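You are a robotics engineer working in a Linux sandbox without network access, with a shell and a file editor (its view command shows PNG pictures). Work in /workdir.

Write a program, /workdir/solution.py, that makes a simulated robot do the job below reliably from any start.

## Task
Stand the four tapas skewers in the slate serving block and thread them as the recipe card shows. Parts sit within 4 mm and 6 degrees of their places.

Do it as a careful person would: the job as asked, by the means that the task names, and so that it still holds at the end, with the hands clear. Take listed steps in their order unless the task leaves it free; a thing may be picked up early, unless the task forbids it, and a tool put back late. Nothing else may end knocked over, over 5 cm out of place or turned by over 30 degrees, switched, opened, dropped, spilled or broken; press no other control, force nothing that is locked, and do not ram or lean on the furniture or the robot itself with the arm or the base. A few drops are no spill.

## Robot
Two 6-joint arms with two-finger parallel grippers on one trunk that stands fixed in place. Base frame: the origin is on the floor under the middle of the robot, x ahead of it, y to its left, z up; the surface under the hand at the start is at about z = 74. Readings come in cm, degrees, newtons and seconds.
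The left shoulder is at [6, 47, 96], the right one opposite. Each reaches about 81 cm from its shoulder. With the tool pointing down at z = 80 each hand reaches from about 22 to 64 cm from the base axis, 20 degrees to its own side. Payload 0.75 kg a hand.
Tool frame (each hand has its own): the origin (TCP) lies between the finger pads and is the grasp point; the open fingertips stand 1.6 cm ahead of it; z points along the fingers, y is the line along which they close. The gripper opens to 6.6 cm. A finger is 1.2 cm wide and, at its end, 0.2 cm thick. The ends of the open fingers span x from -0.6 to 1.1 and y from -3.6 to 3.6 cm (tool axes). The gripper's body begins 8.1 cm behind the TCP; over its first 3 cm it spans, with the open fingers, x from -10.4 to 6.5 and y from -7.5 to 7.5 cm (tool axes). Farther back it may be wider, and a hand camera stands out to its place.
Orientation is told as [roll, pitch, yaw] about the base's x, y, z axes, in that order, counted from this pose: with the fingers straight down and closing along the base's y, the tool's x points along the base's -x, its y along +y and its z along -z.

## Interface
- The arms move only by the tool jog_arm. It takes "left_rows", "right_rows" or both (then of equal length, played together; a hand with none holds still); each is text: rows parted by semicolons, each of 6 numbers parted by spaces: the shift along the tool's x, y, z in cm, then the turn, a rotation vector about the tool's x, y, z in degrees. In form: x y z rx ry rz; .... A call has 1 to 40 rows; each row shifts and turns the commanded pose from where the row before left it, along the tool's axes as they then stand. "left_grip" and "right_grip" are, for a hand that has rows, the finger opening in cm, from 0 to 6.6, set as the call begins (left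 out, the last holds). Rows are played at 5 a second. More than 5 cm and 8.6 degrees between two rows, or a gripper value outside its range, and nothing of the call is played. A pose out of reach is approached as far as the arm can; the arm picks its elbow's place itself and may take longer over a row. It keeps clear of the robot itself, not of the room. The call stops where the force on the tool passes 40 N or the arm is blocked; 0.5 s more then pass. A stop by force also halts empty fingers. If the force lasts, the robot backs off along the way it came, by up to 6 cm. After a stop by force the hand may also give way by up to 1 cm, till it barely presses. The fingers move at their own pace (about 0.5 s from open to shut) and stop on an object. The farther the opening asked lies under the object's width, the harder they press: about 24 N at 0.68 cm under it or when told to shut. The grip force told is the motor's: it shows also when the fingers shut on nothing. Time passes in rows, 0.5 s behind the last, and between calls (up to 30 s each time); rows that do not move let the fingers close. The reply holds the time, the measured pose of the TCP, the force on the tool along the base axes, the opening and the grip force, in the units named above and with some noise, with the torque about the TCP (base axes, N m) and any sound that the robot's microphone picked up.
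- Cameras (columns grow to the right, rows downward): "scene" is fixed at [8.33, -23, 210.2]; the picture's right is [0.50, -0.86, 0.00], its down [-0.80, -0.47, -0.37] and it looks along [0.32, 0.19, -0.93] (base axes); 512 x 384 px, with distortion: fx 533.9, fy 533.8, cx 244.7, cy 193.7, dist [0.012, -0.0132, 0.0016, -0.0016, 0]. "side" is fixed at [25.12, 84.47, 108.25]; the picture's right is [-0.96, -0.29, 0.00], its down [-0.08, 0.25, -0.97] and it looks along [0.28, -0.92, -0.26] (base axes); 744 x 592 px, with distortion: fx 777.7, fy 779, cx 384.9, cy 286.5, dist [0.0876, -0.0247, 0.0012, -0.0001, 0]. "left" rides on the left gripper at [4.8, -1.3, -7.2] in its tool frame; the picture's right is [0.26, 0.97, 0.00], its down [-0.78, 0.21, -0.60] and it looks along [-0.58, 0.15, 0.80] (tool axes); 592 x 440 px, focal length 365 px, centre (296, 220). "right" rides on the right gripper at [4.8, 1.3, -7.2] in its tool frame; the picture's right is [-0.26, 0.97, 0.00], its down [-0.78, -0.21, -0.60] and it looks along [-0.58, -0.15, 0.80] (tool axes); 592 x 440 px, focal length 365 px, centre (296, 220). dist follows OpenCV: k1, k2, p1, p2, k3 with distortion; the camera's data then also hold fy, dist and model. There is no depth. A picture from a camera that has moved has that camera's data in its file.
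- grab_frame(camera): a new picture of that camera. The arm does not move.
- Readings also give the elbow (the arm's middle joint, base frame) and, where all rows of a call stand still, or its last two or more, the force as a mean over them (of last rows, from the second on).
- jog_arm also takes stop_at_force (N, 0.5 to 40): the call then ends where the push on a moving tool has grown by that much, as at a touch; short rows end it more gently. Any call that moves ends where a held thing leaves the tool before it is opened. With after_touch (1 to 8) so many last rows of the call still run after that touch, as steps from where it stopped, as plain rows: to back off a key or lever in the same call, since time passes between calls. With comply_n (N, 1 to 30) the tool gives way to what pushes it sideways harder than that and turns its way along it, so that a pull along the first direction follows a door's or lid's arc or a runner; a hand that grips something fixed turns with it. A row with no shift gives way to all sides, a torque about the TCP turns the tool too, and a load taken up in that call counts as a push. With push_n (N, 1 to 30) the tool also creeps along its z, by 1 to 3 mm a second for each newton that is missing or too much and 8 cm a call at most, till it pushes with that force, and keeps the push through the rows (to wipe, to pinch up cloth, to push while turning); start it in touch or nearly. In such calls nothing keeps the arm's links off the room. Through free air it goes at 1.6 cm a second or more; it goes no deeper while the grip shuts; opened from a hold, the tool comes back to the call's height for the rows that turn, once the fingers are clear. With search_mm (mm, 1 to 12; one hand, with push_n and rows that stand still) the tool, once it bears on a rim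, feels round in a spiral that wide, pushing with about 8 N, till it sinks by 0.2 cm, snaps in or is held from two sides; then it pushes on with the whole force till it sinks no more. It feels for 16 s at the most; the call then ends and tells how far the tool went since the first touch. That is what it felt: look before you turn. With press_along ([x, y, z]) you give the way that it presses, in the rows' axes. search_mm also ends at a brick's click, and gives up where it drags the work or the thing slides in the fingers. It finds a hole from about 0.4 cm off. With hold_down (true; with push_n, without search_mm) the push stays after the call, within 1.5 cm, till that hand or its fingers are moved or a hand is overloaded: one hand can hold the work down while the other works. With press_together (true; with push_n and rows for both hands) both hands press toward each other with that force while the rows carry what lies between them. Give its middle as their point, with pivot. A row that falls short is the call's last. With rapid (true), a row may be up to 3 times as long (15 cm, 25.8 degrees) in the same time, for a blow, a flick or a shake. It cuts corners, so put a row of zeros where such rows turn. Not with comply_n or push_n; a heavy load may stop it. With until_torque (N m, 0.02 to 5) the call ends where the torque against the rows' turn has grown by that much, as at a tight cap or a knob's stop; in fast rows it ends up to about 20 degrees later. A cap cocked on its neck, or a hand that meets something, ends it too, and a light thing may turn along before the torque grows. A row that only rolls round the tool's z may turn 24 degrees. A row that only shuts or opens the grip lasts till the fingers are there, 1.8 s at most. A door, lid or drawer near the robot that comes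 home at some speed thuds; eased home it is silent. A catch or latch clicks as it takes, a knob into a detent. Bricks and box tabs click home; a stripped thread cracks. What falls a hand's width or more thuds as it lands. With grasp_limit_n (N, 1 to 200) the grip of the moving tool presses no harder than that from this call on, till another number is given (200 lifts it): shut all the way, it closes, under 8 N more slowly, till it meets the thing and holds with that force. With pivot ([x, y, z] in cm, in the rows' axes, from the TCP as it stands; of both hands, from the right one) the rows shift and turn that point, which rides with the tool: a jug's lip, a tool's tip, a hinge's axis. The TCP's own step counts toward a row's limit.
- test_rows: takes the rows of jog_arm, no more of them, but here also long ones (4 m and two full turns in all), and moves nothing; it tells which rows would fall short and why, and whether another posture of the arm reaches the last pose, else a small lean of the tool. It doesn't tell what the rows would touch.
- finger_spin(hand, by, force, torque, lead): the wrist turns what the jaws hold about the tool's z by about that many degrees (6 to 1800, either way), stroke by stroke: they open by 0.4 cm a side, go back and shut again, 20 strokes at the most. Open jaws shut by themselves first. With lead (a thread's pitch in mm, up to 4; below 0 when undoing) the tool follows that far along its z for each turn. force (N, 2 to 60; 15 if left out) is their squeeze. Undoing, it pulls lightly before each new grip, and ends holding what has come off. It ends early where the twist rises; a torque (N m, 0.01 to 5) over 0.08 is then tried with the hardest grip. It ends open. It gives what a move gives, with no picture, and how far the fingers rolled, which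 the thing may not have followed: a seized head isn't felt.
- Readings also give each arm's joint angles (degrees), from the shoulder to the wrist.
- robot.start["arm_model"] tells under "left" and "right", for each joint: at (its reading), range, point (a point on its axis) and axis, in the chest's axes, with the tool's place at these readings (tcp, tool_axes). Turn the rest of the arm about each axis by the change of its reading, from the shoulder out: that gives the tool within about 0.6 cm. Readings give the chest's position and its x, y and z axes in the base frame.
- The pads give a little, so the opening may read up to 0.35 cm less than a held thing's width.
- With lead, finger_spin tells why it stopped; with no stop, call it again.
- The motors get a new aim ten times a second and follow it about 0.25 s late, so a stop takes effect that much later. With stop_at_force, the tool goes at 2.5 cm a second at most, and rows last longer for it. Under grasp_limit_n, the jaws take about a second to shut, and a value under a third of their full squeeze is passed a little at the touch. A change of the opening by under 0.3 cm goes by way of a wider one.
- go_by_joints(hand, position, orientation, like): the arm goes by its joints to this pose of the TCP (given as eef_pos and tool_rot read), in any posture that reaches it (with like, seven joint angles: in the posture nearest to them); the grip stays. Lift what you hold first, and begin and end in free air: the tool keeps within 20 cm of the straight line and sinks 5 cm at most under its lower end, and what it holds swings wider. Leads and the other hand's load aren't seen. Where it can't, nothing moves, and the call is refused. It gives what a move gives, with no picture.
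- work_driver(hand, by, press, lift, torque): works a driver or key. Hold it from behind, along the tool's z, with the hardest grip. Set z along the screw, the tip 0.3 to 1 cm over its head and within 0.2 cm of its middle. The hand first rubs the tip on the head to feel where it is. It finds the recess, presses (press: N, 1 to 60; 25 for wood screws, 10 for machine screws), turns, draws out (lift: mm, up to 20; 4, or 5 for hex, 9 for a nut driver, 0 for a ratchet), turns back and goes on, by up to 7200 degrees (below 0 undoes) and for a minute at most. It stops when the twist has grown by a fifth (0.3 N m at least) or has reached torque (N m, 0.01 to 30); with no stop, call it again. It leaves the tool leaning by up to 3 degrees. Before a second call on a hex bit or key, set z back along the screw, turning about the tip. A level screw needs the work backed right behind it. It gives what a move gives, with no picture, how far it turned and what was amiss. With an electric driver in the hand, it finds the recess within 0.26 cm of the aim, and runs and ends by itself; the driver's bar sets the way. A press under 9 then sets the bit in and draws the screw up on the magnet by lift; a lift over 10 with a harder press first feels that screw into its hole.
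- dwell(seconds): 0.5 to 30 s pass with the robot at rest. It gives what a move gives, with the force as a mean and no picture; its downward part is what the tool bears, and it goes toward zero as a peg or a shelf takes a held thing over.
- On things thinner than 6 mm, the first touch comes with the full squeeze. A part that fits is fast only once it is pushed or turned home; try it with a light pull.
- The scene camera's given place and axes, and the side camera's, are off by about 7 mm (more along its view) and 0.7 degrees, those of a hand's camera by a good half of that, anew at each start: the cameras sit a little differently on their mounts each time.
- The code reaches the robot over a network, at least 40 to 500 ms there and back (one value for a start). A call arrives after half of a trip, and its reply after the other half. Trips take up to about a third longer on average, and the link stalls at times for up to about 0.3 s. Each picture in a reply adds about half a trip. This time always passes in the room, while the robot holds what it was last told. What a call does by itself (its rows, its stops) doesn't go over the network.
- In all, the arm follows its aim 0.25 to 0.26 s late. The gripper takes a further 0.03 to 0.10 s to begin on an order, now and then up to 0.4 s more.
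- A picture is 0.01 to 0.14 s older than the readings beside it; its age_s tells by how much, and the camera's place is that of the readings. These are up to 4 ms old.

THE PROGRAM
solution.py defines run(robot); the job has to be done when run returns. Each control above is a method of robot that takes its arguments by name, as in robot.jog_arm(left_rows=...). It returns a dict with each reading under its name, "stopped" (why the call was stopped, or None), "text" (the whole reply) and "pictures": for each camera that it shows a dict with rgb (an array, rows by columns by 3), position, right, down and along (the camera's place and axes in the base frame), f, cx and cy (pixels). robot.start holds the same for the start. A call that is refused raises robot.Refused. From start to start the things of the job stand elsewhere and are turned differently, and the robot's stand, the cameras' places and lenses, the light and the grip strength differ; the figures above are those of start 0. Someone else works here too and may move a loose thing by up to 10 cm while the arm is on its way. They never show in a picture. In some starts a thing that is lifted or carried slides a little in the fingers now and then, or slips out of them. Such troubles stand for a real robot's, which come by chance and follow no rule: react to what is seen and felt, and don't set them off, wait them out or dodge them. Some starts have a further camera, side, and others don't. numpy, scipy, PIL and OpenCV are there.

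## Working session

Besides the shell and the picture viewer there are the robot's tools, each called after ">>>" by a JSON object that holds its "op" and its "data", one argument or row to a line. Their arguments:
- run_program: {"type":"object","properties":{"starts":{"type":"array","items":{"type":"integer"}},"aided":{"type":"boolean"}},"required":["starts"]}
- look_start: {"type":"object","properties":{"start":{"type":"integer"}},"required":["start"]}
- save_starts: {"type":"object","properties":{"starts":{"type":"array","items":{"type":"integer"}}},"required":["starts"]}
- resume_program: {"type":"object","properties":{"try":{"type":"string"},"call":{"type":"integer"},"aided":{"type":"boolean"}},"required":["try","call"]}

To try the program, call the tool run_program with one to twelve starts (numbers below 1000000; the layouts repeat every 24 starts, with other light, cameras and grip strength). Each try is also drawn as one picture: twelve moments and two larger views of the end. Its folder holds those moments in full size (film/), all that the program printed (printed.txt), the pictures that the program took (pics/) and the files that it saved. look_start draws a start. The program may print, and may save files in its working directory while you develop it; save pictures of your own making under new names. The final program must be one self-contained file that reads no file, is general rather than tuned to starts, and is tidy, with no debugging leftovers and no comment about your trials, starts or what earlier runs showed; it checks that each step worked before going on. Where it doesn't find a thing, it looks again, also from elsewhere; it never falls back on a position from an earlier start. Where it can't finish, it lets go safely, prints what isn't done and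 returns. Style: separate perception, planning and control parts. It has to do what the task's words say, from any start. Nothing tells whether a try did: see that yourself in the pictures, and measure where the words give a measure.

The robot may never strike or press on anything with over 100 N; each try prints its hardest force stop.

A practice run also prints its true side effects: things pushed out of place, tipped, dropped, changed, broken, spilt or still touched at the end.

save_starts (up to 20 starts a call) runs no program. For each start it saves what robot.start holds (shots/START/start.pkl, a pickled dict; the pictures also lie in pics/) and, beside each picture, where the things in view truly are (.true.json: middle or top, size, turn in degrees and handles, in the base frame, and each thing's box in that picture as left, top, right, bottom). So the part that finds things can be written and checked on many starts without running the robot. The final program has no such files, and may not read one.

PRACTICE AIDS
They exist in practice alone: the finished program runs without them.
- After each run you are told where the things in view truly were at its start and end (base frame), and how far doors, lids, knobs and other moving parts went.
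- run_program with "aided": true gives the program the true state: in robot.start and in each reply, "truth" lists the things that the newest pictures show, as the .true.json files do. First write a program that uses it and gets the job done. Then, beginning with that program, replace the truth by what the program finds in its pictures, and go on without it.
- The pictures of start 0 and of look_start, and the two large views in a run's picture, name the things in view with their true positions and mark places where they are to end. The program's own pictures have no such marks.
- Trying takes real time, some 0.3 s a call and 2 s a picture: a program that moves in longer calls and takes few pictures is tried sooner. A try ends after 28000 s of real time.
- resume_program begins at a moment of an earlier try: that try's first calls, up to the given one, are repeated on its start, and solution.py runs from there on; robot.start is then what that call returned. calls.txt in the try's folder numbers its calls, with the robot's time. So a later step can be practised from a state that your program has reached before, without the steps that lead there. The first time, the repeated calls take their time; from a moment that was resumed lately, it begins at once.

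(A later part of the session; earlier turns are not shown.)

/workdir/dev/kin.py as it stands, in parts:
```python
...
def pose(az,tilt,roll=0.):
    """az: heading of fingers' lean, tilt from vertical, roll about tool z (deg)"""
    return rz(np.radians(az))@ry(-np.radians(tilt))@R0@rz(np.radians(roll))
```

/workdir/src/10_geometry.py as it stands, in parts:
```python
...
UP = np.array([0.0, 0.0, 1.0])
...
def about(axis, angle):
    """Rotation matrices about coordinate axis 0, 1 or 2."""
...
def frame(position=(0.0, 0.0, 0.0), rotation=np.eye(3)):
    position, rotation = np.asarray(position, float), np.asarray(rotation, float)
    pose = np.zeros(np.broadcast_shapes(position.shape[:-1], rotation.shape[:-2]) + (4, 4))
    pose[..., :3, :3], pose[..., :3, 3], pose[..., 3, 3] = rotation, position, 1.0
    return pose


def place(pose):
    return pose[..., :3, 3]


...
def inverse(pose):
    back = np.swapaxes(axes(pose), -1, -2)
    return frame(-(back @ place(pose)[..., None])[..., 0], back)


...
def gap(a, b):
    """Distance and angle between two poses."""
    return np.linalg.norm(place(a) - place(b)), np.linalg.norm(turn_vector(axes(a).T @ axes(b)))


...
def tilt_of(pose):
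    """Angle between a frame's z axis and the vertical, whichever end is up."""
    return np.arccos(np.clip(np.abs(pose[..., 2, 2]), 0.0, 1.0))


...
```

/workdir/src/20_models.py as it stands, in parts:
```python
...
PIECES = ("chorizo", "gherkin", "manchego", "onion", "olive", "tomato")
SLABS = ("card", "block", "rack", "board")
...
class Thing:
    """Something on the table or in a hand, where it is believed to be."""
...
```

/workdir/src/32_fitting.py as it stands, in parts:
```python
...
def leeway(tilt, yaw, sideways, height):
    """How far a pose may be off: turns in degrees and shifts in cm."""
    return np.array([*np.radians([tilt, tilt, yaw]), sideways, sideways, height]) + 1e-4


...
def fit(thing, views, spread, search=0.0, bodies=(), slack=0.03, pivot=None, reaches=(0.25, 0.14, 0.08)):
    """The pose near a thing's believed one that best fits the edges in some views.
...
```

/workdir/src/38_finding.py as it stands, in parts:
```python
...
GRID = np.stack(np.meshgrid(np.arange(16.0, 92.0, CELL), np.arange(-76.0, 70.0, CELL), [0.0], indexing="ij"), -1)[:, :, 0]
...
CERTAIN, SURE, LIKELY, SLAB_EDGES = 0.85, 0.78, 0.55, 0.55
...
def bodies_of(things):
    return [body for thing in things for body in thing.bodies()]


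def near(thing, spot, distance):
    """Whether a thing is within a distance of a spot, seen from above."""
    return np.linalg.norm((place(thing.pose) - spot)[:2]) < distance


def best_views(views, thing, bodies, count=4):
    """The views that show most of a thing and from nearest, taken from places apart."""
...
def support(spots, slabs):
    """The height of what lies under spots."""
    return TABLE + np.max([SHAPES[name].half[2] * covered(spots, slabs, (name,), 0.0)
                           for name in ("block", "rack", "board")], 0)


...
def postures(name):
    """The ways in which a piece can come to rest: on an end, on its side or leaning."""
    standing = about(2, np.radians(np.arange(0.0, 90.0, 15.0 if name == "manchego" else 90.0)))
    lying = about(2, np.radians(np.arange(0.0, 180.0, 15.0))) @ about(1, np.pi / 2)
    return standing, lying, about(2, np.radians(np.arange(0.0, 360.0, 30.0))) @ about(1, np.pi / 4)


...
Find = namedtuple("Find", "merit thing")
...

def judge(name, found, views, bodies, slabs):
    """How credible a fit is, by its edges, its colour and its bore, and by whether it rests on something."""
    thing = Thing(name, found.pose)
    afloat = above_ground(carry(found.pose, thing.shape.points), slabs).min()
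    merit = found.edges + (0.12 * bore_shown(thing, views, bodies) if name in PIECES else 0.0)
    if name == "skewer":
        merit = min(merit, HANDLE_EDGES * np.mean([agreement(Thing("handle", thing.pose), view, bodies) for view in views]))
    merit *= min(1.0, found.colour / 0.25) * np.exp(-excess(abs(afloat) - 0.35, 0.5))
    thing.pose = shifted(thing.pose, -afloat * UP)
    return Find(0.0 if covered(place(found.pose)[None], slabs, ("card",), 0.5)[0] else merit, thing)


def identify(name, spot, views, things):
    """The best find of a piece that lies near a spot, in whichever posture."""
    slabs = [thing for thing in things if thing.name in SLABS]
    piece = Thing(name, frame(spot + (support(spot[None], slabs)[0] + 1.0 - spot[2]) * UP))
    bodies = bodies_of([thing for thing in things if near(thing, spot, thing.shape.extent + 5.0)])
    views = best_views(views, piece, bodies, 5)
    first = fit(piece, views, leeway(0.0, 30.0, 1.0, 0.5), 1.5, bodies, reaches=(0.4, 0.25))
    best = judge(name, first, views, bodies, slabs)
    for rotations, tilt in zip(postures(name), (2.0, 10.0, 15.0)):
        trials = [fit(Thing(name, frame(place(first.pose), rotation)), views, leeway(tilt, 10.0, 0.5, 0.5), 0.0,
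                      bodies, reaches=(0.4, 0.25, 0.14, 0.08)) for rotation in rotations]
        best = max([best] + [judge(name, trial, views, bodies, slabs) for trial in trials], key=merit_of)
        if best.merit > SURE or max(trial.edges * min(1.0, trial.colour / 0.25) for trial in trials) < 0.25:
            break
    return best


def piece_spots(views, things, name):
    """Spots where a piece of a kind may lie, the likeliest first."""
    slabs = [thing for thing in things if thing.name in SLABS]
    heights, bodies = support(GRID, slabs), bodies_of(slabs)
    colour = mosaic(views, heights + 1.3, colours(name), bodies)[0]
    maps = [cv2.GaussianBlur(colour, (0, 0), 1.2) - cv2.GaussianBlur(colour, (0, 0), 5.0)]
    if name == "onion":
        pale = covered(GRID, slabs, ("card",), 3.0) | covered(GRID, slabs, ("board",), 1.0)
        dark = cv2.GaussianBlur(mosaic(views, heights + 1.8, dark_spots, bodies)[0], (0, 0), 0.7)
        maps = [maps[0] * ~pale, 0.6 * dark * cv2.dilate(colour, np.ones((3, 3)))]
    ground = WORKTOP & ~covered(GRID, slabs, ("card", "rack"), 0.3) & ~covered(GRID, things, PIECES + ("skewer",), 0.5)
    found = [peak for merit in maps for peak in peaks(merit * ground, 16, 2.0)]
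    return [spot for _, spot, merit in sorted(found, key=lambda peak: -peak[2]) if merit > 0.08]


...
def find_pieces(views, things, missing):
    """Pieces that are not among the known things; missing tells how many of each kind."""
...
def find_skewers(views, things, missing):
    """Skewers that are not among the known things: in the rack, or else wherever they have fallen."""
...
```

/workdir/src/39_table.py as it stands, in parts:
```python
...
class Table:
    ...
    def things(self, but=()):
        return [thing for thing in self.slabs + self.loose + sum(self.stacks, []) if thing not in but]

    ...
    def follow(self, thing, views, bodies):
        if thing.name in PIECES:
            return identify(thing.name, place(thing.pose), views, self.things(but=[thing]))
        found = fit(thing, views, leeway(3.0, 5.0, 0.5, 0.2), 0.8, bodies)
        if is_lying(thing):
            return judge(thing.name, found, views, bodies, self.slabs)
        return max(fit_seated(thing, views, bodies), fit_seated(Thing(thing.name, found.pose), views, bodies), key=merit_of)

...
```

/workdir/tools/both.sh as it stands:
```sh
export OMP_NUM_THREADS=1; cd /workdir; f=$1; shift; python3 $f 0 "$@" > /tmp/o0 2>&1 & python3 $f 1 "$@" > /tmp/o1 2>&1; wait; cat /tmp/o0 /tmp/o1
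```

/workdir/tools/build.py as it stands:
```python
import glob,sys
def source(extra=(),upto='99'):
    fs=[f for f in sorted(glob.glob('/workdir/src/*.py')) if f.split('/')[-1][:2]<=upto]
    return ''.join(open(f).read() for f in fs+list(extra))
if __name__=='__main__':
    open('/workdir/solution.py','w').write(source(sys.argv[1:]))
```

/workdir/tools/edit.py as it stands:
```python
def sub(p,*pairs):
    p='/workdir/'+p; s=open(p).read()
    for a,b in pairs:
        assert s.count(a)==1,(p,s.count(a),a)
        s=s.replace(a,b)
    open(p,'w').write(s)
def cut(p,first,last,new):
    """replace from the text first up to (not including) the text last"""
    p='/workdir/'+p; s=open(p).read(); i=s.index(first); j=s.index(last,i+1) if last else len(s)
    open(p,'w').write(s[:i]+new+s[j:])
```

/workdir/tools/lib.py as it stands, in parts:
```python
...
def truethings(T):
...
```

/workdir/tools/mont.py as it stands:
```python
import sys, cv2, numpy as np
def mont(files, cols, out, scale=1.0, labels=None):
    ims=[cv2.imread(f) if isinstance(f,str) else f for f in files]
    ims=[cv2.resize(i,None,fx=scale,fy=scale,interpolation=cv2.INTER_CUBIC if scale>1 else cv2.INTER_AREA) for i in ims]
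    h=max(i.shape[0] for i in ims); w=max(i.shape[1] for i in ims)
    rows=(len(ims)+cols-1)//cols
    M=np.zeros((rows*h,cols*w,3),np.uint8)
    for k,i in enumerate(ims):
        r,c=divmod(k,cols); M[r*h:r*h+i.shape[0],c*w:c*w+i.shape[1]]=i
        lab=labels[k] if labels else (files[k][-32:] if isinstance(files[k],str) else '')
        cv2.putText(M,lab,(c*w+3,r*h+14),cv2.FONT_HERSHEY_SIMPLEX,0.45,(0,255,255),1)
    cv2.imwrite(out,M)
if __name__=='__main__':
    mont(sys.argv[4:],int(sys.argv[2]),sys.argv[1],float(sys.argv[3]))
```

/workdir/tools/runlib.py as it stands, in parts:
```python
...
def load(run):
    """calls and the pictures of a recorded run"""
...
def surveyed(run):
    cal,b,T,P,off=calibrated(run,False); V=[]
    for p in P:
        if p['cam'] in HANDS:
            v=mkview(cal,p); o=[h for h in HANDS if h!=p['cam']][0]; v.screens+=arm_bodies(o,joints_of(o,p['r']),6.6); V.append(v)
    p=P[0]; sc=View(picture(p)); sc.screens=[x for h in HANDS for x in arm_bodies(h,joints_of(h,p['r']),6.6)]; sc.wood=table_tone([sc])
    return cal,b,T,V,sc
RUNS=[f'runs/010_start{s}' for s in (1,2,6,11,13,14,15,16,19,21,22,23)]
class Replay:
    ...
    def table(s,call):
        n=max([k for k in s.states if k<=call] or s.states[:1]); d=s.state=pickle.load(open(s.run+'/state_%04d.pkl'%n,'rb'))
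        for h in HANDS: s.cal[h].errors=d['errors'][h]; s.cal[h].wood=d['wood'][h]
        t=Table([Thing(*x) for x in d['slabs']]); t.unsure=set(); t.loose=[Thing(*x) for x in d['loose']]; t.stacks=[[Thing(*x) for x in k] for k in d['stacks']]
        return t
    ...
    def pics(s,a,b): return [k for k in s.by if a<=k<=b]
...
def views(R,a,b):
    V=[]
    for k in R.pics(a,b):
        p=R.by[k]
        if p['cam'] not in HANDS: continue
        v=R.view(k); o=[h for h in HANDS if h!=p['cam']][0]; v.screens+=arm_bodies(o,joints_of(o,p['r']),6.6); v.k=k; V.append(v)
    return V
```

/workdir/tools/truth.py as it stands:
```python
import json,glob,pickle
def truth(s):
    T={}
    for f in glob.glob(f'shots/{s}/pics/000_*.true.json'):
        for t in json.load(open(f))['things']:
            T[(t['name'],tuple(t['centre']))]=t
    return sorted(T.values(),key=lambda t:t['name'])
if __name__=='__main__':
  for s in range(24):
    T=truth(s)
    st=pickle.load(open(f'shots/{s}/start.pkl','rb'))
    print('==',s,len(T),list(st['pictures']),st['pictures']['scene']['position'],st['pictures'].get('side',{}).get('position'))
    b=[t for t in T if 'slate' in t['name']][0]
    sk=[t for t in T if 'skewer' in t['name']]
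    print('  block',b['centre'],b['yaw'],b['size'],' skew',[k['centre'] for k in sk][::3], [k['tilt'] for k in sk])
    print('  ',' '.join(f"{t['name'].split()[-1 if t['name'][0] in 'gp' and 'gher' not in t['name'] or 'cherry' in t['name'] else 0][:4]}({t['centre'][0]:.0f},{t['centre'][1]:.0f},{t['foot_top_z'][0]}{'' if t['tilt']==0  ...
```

View /workdir/view/a.png

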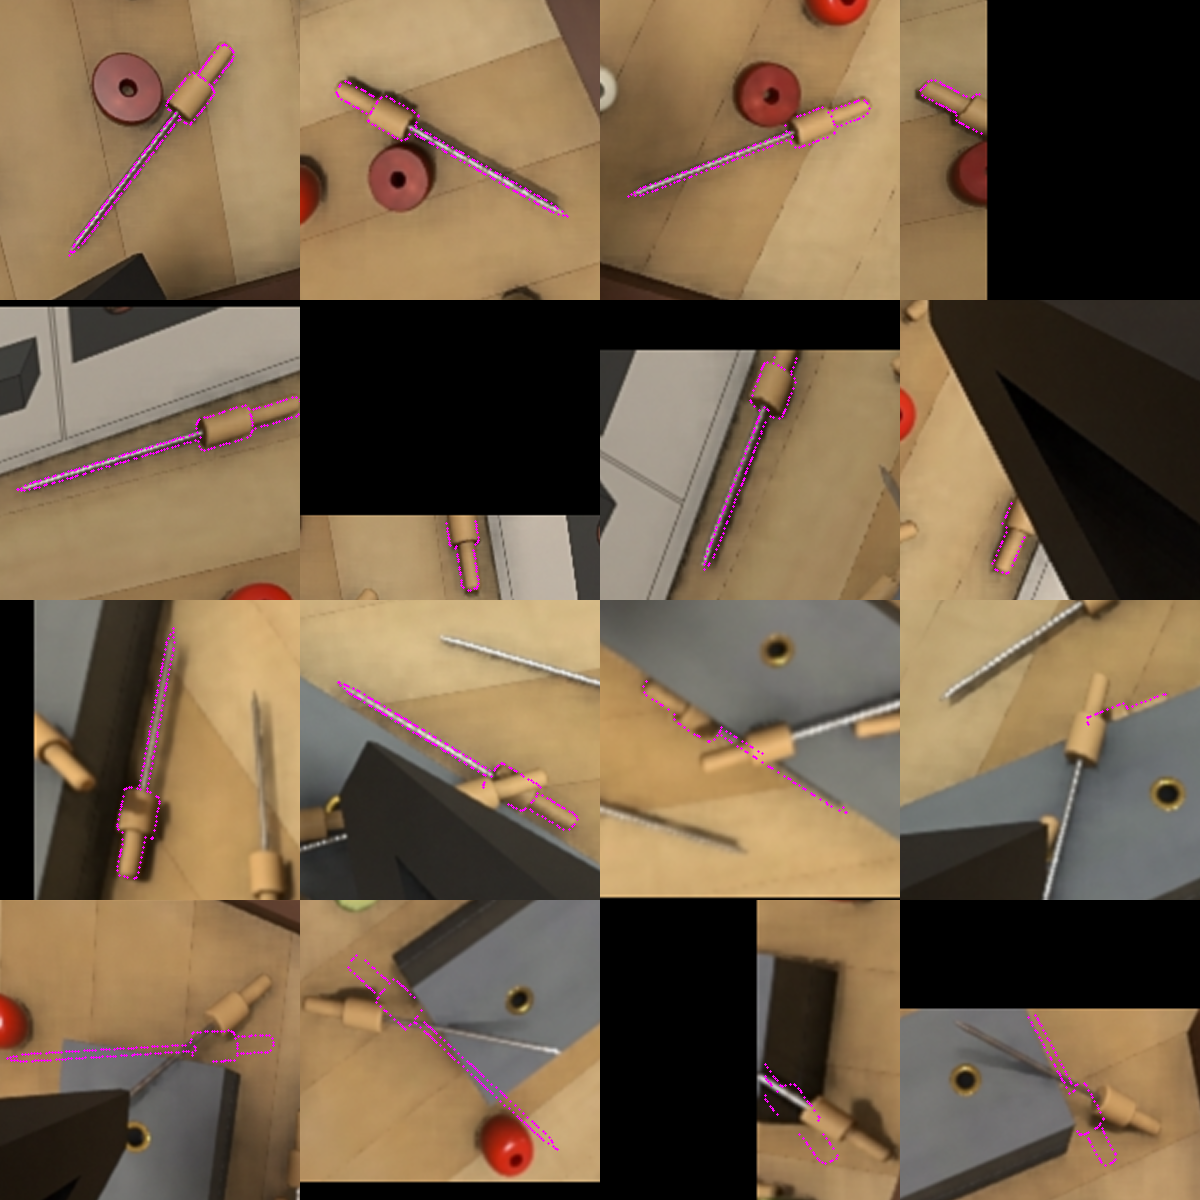

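```bash
cd /workdir; cat > tools/t_skewer.py <<'EOF'
from runlib import *
import lib
CASES=[(4,154,206),(4,207,256),(9,148,197),(9,198,246),(12,150,198),(12,199,247)]
_s=skewer_along; LOG=[]
def s2(m,w,V,th):
    f=_s(m,w,V,th); LOG.append((m,w,f)); return f
lib.skewer_along=s2
def trueposes(s):
    fn='/workdir/runs/016_start%d/skewers.pkl'%s
    if not os.path.exists(fn):
        a,b=[c for c in CASES if c[0]==s][0][1],[c for c in CASES if c[0]==s][1][2]
        R=Replay('016_start%d'%s); t=R.table(b); V=views(R,a,b); out=[]; bod=bodies_of(t.things())
        T={tuple(x['centre']):x for k in R.pics(a,b) for x in R.by[k]['truth'] or [] if x['name']=='tapas skewer'}
        for c,x in T.items():
            c=np.array(c)+[.15,.18,0]; best=None
            for h in range(0,360,6 if x['tilt'] else 360):
                th=Thing('skewer',frame(c,about(2,np.radians(h))@about(1,np.radians(x['tilt'])))@frame(-3.1*UP))
                f=fit(th,best_views(V,th,bod,6),leeway(3,3,.15,.1),.2,bod,pivot=frame(c))
                if best is None or f.edges>best.edges: best=f
            out.append(best.pose); print('true',best.edges,place(best.pose),best.pose[:3,2])
        pickle.dump(out,open(fn,'wb'))
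    return [Thing('skewer',p) for p in pickle.load(open(fn,'rb'))]
for s,a,b in (CASES[:3],CASES[:2:-1])[int(sys.argv[1])]:
    R=Replay('016_start%d'%s); t=R.table(b); V=views(R,a,b); S=trueposes(s)
    for k in S:
        LOG.clear(); t0=time.time(); F=find_skewers(V,t.things()+[o for o in S if o is not k],Counter(skewer=1))
        ok=[f.thing is not None and gap(f.thing.pose,k.pose)[0]<.7 and f.thing.pose[:3,2]@k.pose[:3,2]>.98 for m,w,f in LOG]
        print(s,a,place(k.pose).round(),'t%.0f'%np.degrees(tilt_of(k.pose)),'NONE' if not F else 'ok' if gap(F[0].pose,k.pose)[0]<.7 else 'WRONG','%.0fs'%(time.time()-t0),' '.join(('*' if o else '')+'%.0f'%(100*f.merit) for o,(m,w,f) in zip(ok,LOG)),flush=True)
EOF
bash tools/both.sh tools/t_skewer.py
```

```text
true 0.7624043527303308 [46.49  0.64 74.69] [-0.    1.    0.01]
true 0.6653525114701602 [45.77 -4.1  74.49] [-0.09  1.    0.01]
true 0.7250006155694528 [ 50.13 -11.03  75.73] [0.49 0.7  0.52]
true 0.9468140579279365 [53.7   5.68 80.44] [-0.  0.  1.]
4 154 [46.  1. 75.] t89 WRONG 32s 64 35 5 62 0 0 19 34 25 0 0 42 42 38
4 154 [46. -4. 74.] t89 ok 33s *59 5 0 42 0 34 25 0 0 56 42 38 29 44
4 154 [ 50. -11.  76.] t59 NONE 31s 5 44 3 0 0 34 25 0 0 25 *45 30 42 38
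4 154 [54.  6. 80.] t0 ok 18s 0 *88
4 207 [46.  1. 75.] t89 WRONG 29s 65 19 0 49 32 20 0 5 *45 0 27 23 22 0
4 207 [46. -4. 74.] t89 NONE 28s 19 0 49 32 20 0 5 0 27 23 22 0 29 0
4 207 [ 50. -11.  76.] t59 NONE 29s 19 0 49 32 20 0 5 0 27 23 38 22 20 25
4 207 [54.  6. 80.] t0 ok 18s *0 0 *90
true 0.9570383129752854 [55.28  1.99 80.43] [0. 0. 1.]
true 0.7596151067632104 [60.59  0.87 74.58] [ 0.38  0.93 -0.  ]
true 0.6883111283901107 [ 61.98 -12.38  74.59] [-0.72 -0.69 -0.02]
true 0.748709874585427 [68.9  -7.22 74.63] [-0.03  1.   -0.  ]
9 148 [55.  2. 80.] t0 ok 17s *92
9 148 [61.  1. 75.] t90 NONE 29s 0 37 *40 0 26 49 24 0 0 24 0 0 42 22
9 148 [ 62. -12.  75.] t89 ok 30s *58 0 37 38 0 26 49 24 0 0 24 0 0 42
9 148 [69. -7. 75.] t90 NONE 29s 0 37 0 26 49 24 0 0 24 0 0 42 22 38
true 0.7871218640719625 [57.12  4.3  78.07] [-0.01  1.   -0.  ]
true 0.7783472959774395 [57.8  -5.16 74.64] [0.68 0.74 0.01]
true 0.6875515964136636 [57.27 -2.49 78.06] [-0.13  0.99  0.01]
true 0.7506611479553149 [ 60.95 -11.25  74.58] [0.49 0.87 0.03]
12 199 [57.  4. 78.] t90 ok 18s *80
12 199 [58. -5. 75.] t89 WRONG 32s 0 26 29 55 23 0 0 0 19 0 0 35 0 0
12 199 [57. -2. 78.] t89 NONE 32s *49 0 24 0 26 0 29 0 0 0 0 19 0 0
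12 199 [ 61. -11.  75.] t88 ok 32s *62 0 26 50 29 0 0 19 0 0 0 35 0 0
12 150 [57.  4. 78.] t90 ok 16s *82
12 150 [58. -5. 75.] t89 NONE 28s 0 0 0 0 0 0 48 0 31 0 0 0 0 0
12 150 [57. -2. 78.] t89 NONE 28s 0 0 0 0 0 2 0 48 0 0 0 0 0 0
12 150 [ 61. -11.  75.] t88 ok 29s *59 0 0 0 0 0 0 48 0 0 0 39 0 0
true 0.9570383129752854 [55.28  1.99 80.43] [0. 0. 1.]
true 0.7596151067632104 [60.59  0.87 74.58] [ 0.38  0.93 -0.  ]
true 0.6883111283901107 [ 61.98 -12.38  74.59] [-0.72 -0.69 -0.02]
true 0.748709874585427 [68.9  -7.22 74.63] [-0.03  1.   -0.  ]
9 198 [55.  2. 80.] t0 ok 17s *83
9 198 [61.  1. 75.] t90 ok 34s *69 41 31 40 43 13 49 28 0 4 26 41 0 31
9 198 [ 62. -12.  75.] t89 NONE 34s *47 41 31 40 43 49 28 0 4 26 41 0 36 0
9 198 [69. -7. 75.] t90 ok 33s 41 31 44 40 43 *65 49 1 28 0 4 26 29 41
```

```bash
cd /workdir; cat > /tmp/e.py <<'EOF'
from edit import *
p='src/38_finding.py'
sub(p,('''def judge(name, found, views, bodies, slabs):
    """How credible a fit is, by its edges, its colour and its bore, and by whether it rests on something."""
''','''def judge(name, found, views, bodies, slabs, known=False):
    """How credible a fit is, by its edges, its colour and its bore, and by whether it rests on something.

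    Glare or deep shade may hide the colour of a thing that is already known to be there.
    """
'''),('min(1.0, found.colour / 0.25) * np.exp','min(1.0, 0.7 * known + found.colour / 0.25) * np.exp'))
cut(p,'def identify','def piece_spots','''def identify(name, spot, views, things, known=False):
    """The best find of a piece that lies near a spot, in whichever posture."""
    slabs = [thing for thing in things if thing.name in SLABS]
    piece = Thing(name, frame(spot + (support(spot[None], slabs)[0] + 1.0 - spot[2]) * UP))
    views = best_views(views, piece, bodies_of(things), 5)
    if len(views) < 2 - known:
        return Find(0.0, piece)
    bodies = bodies_of([thing for thing in things if near(thing, spot, thing.shape.extent + 5.0)])
    first = fit(piece, views, leeway(0.0, 30.0, 1.0, 0.5), 1.5, bodies, reaches=(0.4, 0.25))
    best = judge(name, first, views, bodies, slabs, known)
    for rotations, tilt in zip(postures(name), (2.0, 10.0, 15.0)):
        trials = [fit(Thing(name, frame(place(first.pose), rotation)), views, leeway(tilt, 10.0, 0.5, 0.5), 0.0,
                      bodies, reaches=(0.4, 0.25, 0.14, 0.08)) for rotation in rotations]
        best = max([best] + [judge(name, trial, views, bodies, slabs, known) for trial in trials], key=merit_of)
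        if best.merit > SURE or max(trial.edges * min(1.0, trial.colour / 0.25) for trial in trials) < 0.25:
            break
    return best


''')
sub(p,('heights, bodies = support(GRID, slabs), bodies_of(slabs)','heights, bodies = support(GRID, slabs), bodies_of(things)'))
sub('src/39_table.py',('self.things(but=[thing]))\n        found','self.things(but=[thing]), known=True)\n        found'))
EOF
./py /tmp/e.py; cat > tools/t_find.py <<'EOF'
from runlib import *
import collections
_id=identify; LOG=[]
def identify2(*a,**k):
    f=_id(*a,**k); LOG.append(f); return f
import lib; lib.identify=identify2
def data(run):
    if '010_' in run:
        cal,b,T,V,sc=surveyed(run); return T,V,[Thing(*x) for x in pickle.load(open(run+'/slabs.pkl','rb'))]
    R=Replay(run[5:]); n=R.states[0]; t=R.table(n); T=truethings(truth(int(run.split('start')[1])%24)); b=[x for x in T if x.name=='block'][0]
    if b.pose[:3,0]@t.block.pose[:3,0]<0: b.pose=b.pose@frame(rotation=about(2,np.pi))
    off=t.block.pose@inverse(b.pose)
    for x in T: x.pose=off@x.pose
    return T,views(R,0,n),t.slabs
ALL=sys.argv[2:] or RUNS+sorted(glob.glob('runs/016_*'))
for run in ALL[int(sys.argv[1])::2]:
    T,V,slabs=data(run); t0=time.time(); LOG.clear()
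    F=find_pieces(V,slabs+[t for t in T if t.name=='skewer'],collections.Counter(PIECES*2)); line='%s %d tried %d %.0fs '%(run[5:],len(F),len(LOG),time.time()-t0)
    for m,p in LOG:
        t=min(T,key=lambda t:gap(t.pose,p.pose)[0]); d=place(p.pose)-place(t.pose); got=p in F; tilt=np.degrees(tilt_of(p.pose))
        if got and t.name==p.name and np.abs(d).max()<.55 and m>.78 and abs(tilt-min(t.tilt,180-t.tilt))<8 or not got and m<.6 or got and p.name=='tomato' and m>.8 and tilt<5 and np.linalg.norm(d)>2: continue
        line+='\n    %s %s m%.2f tilt %.0f'%('GOT' if got else 'rej',p.name,m,tilt)+(' true %s %s tilt %d'%(t.name,d,t.tilt) if np.linalg.norm(d)<2 else ' at %s'%place(p.pose))
    print(line,flush=True)
EOF
time bash tools/both.sh tools/t_find.py
```

```text
010_start1 12 tried 12 35s 
010_start6 12 tried 19 46s 
    GOT manchego m0.74 tilt 89 true manchego [0.16 0.1  0.06] tilt 90
    rej manchego m0.90 tilt 0 true manchego [0.14 0.09 0.01] tilt 0
010_start13 12 tried 41 53s 
    rej onion m0.73 tilt 83 true onion [0.05 0.   0.  ] tilt 99
    GOT onion m0.75 tilt 83 true onion [ 0.05 -0.01  0.  ] tilt 99
    rej onion m0.74 tilt 83 true onion [ 0.05 -0.    0.  ] tilt 99
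010_start15 12 tried 13 34s 
010_start19 12 tried 12 40s 
010_start22 12 tried 12 37s 
016_start12 12 tried 12 31s 
016_start3 12 tried 12 27s 
016_start9 12 tried 12 28s 
010_start2 12 tried 18 41s 
    rej manchego m0.74 tilt 89 true manchego [-0.2  -0.11  0.07] tilt 90
    rej manchego m0.66 tilt 86 true manchego [-0.22  0.14  0.1 ] tilt 0
    GOT manchego m0.74 tilt 89 true manchego [-0.18 -0.11  0.05] tilt 90
    rej manchego m0.74 tilt 89 true manchego [-0.26  0.17  0.07] tilt 0
010_start11 12 tried 41 49s 
    rej onion m0.73 tilt 81 true onion [-0.19  0.    0.01] tilt 81
    GOT onion m0.78 tilt 80 true onion [-0.21  0.01  0.01] tilt 81
    rej onion m0.73 tilt 81 true onion [-0.18 -0.    0.01] tilt 81
010_start14 12 tried 15 34s 
    rej onion m0.64 tilt 39 true manchego [-0.13 -0.05  0.1 ] tilt 0
010_start16 12 tried 16 34s 
010_start21 12 tried 12 32s 
010_start23 12 tried 13 35s 
    GOT tomato m0.69 tilt 85 true tomato [ 0.14  0.08 -0.01] tilt 101
016_start20 12 tried 13 29s 
    GOT tomato m0.77 tilt 0 at [ 48.45 -52.22  75.21]
016_start4 12 tried 14 28s 
    rej tomato m0.77 tilt 0 at [ 68.15 -20.42  75.2 ]
real	5m40.379s
user	10m13.090s
sys	0m14.145s
```

```bash
cd /workdir; for s in 20 3 4 9 12; do d=runs/016_start$s; echo $s $(ls -l --time-style=+%T $d/state_*.pkl | head -1 | awk '{print $6}') $(ls -l --time-style=+%T $d/notes.txt $d/film.png | awk '{print $6}') $(ls $d/pics | wc -l) $(du -sh $d | cut -f1); done; df -h /workdir | tail -1; python3 tools/build.py dev/record.py dev/trace.py; python3 -c "import solution"
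```

```text
20 21:04:04 00:00:00 21:23:18 470 75M
3 21:04:16 00:00:00 21:21:14 490 79M
4 21:04:23 00:00:00 21:09:47 214 37M
9 21:04:04 00:00:00 21:10:03 212 37M
12 21:03:50 00:00:00 21:08:52 208 36M
/dev/vda        252G  2.8G   79G   4% /
```

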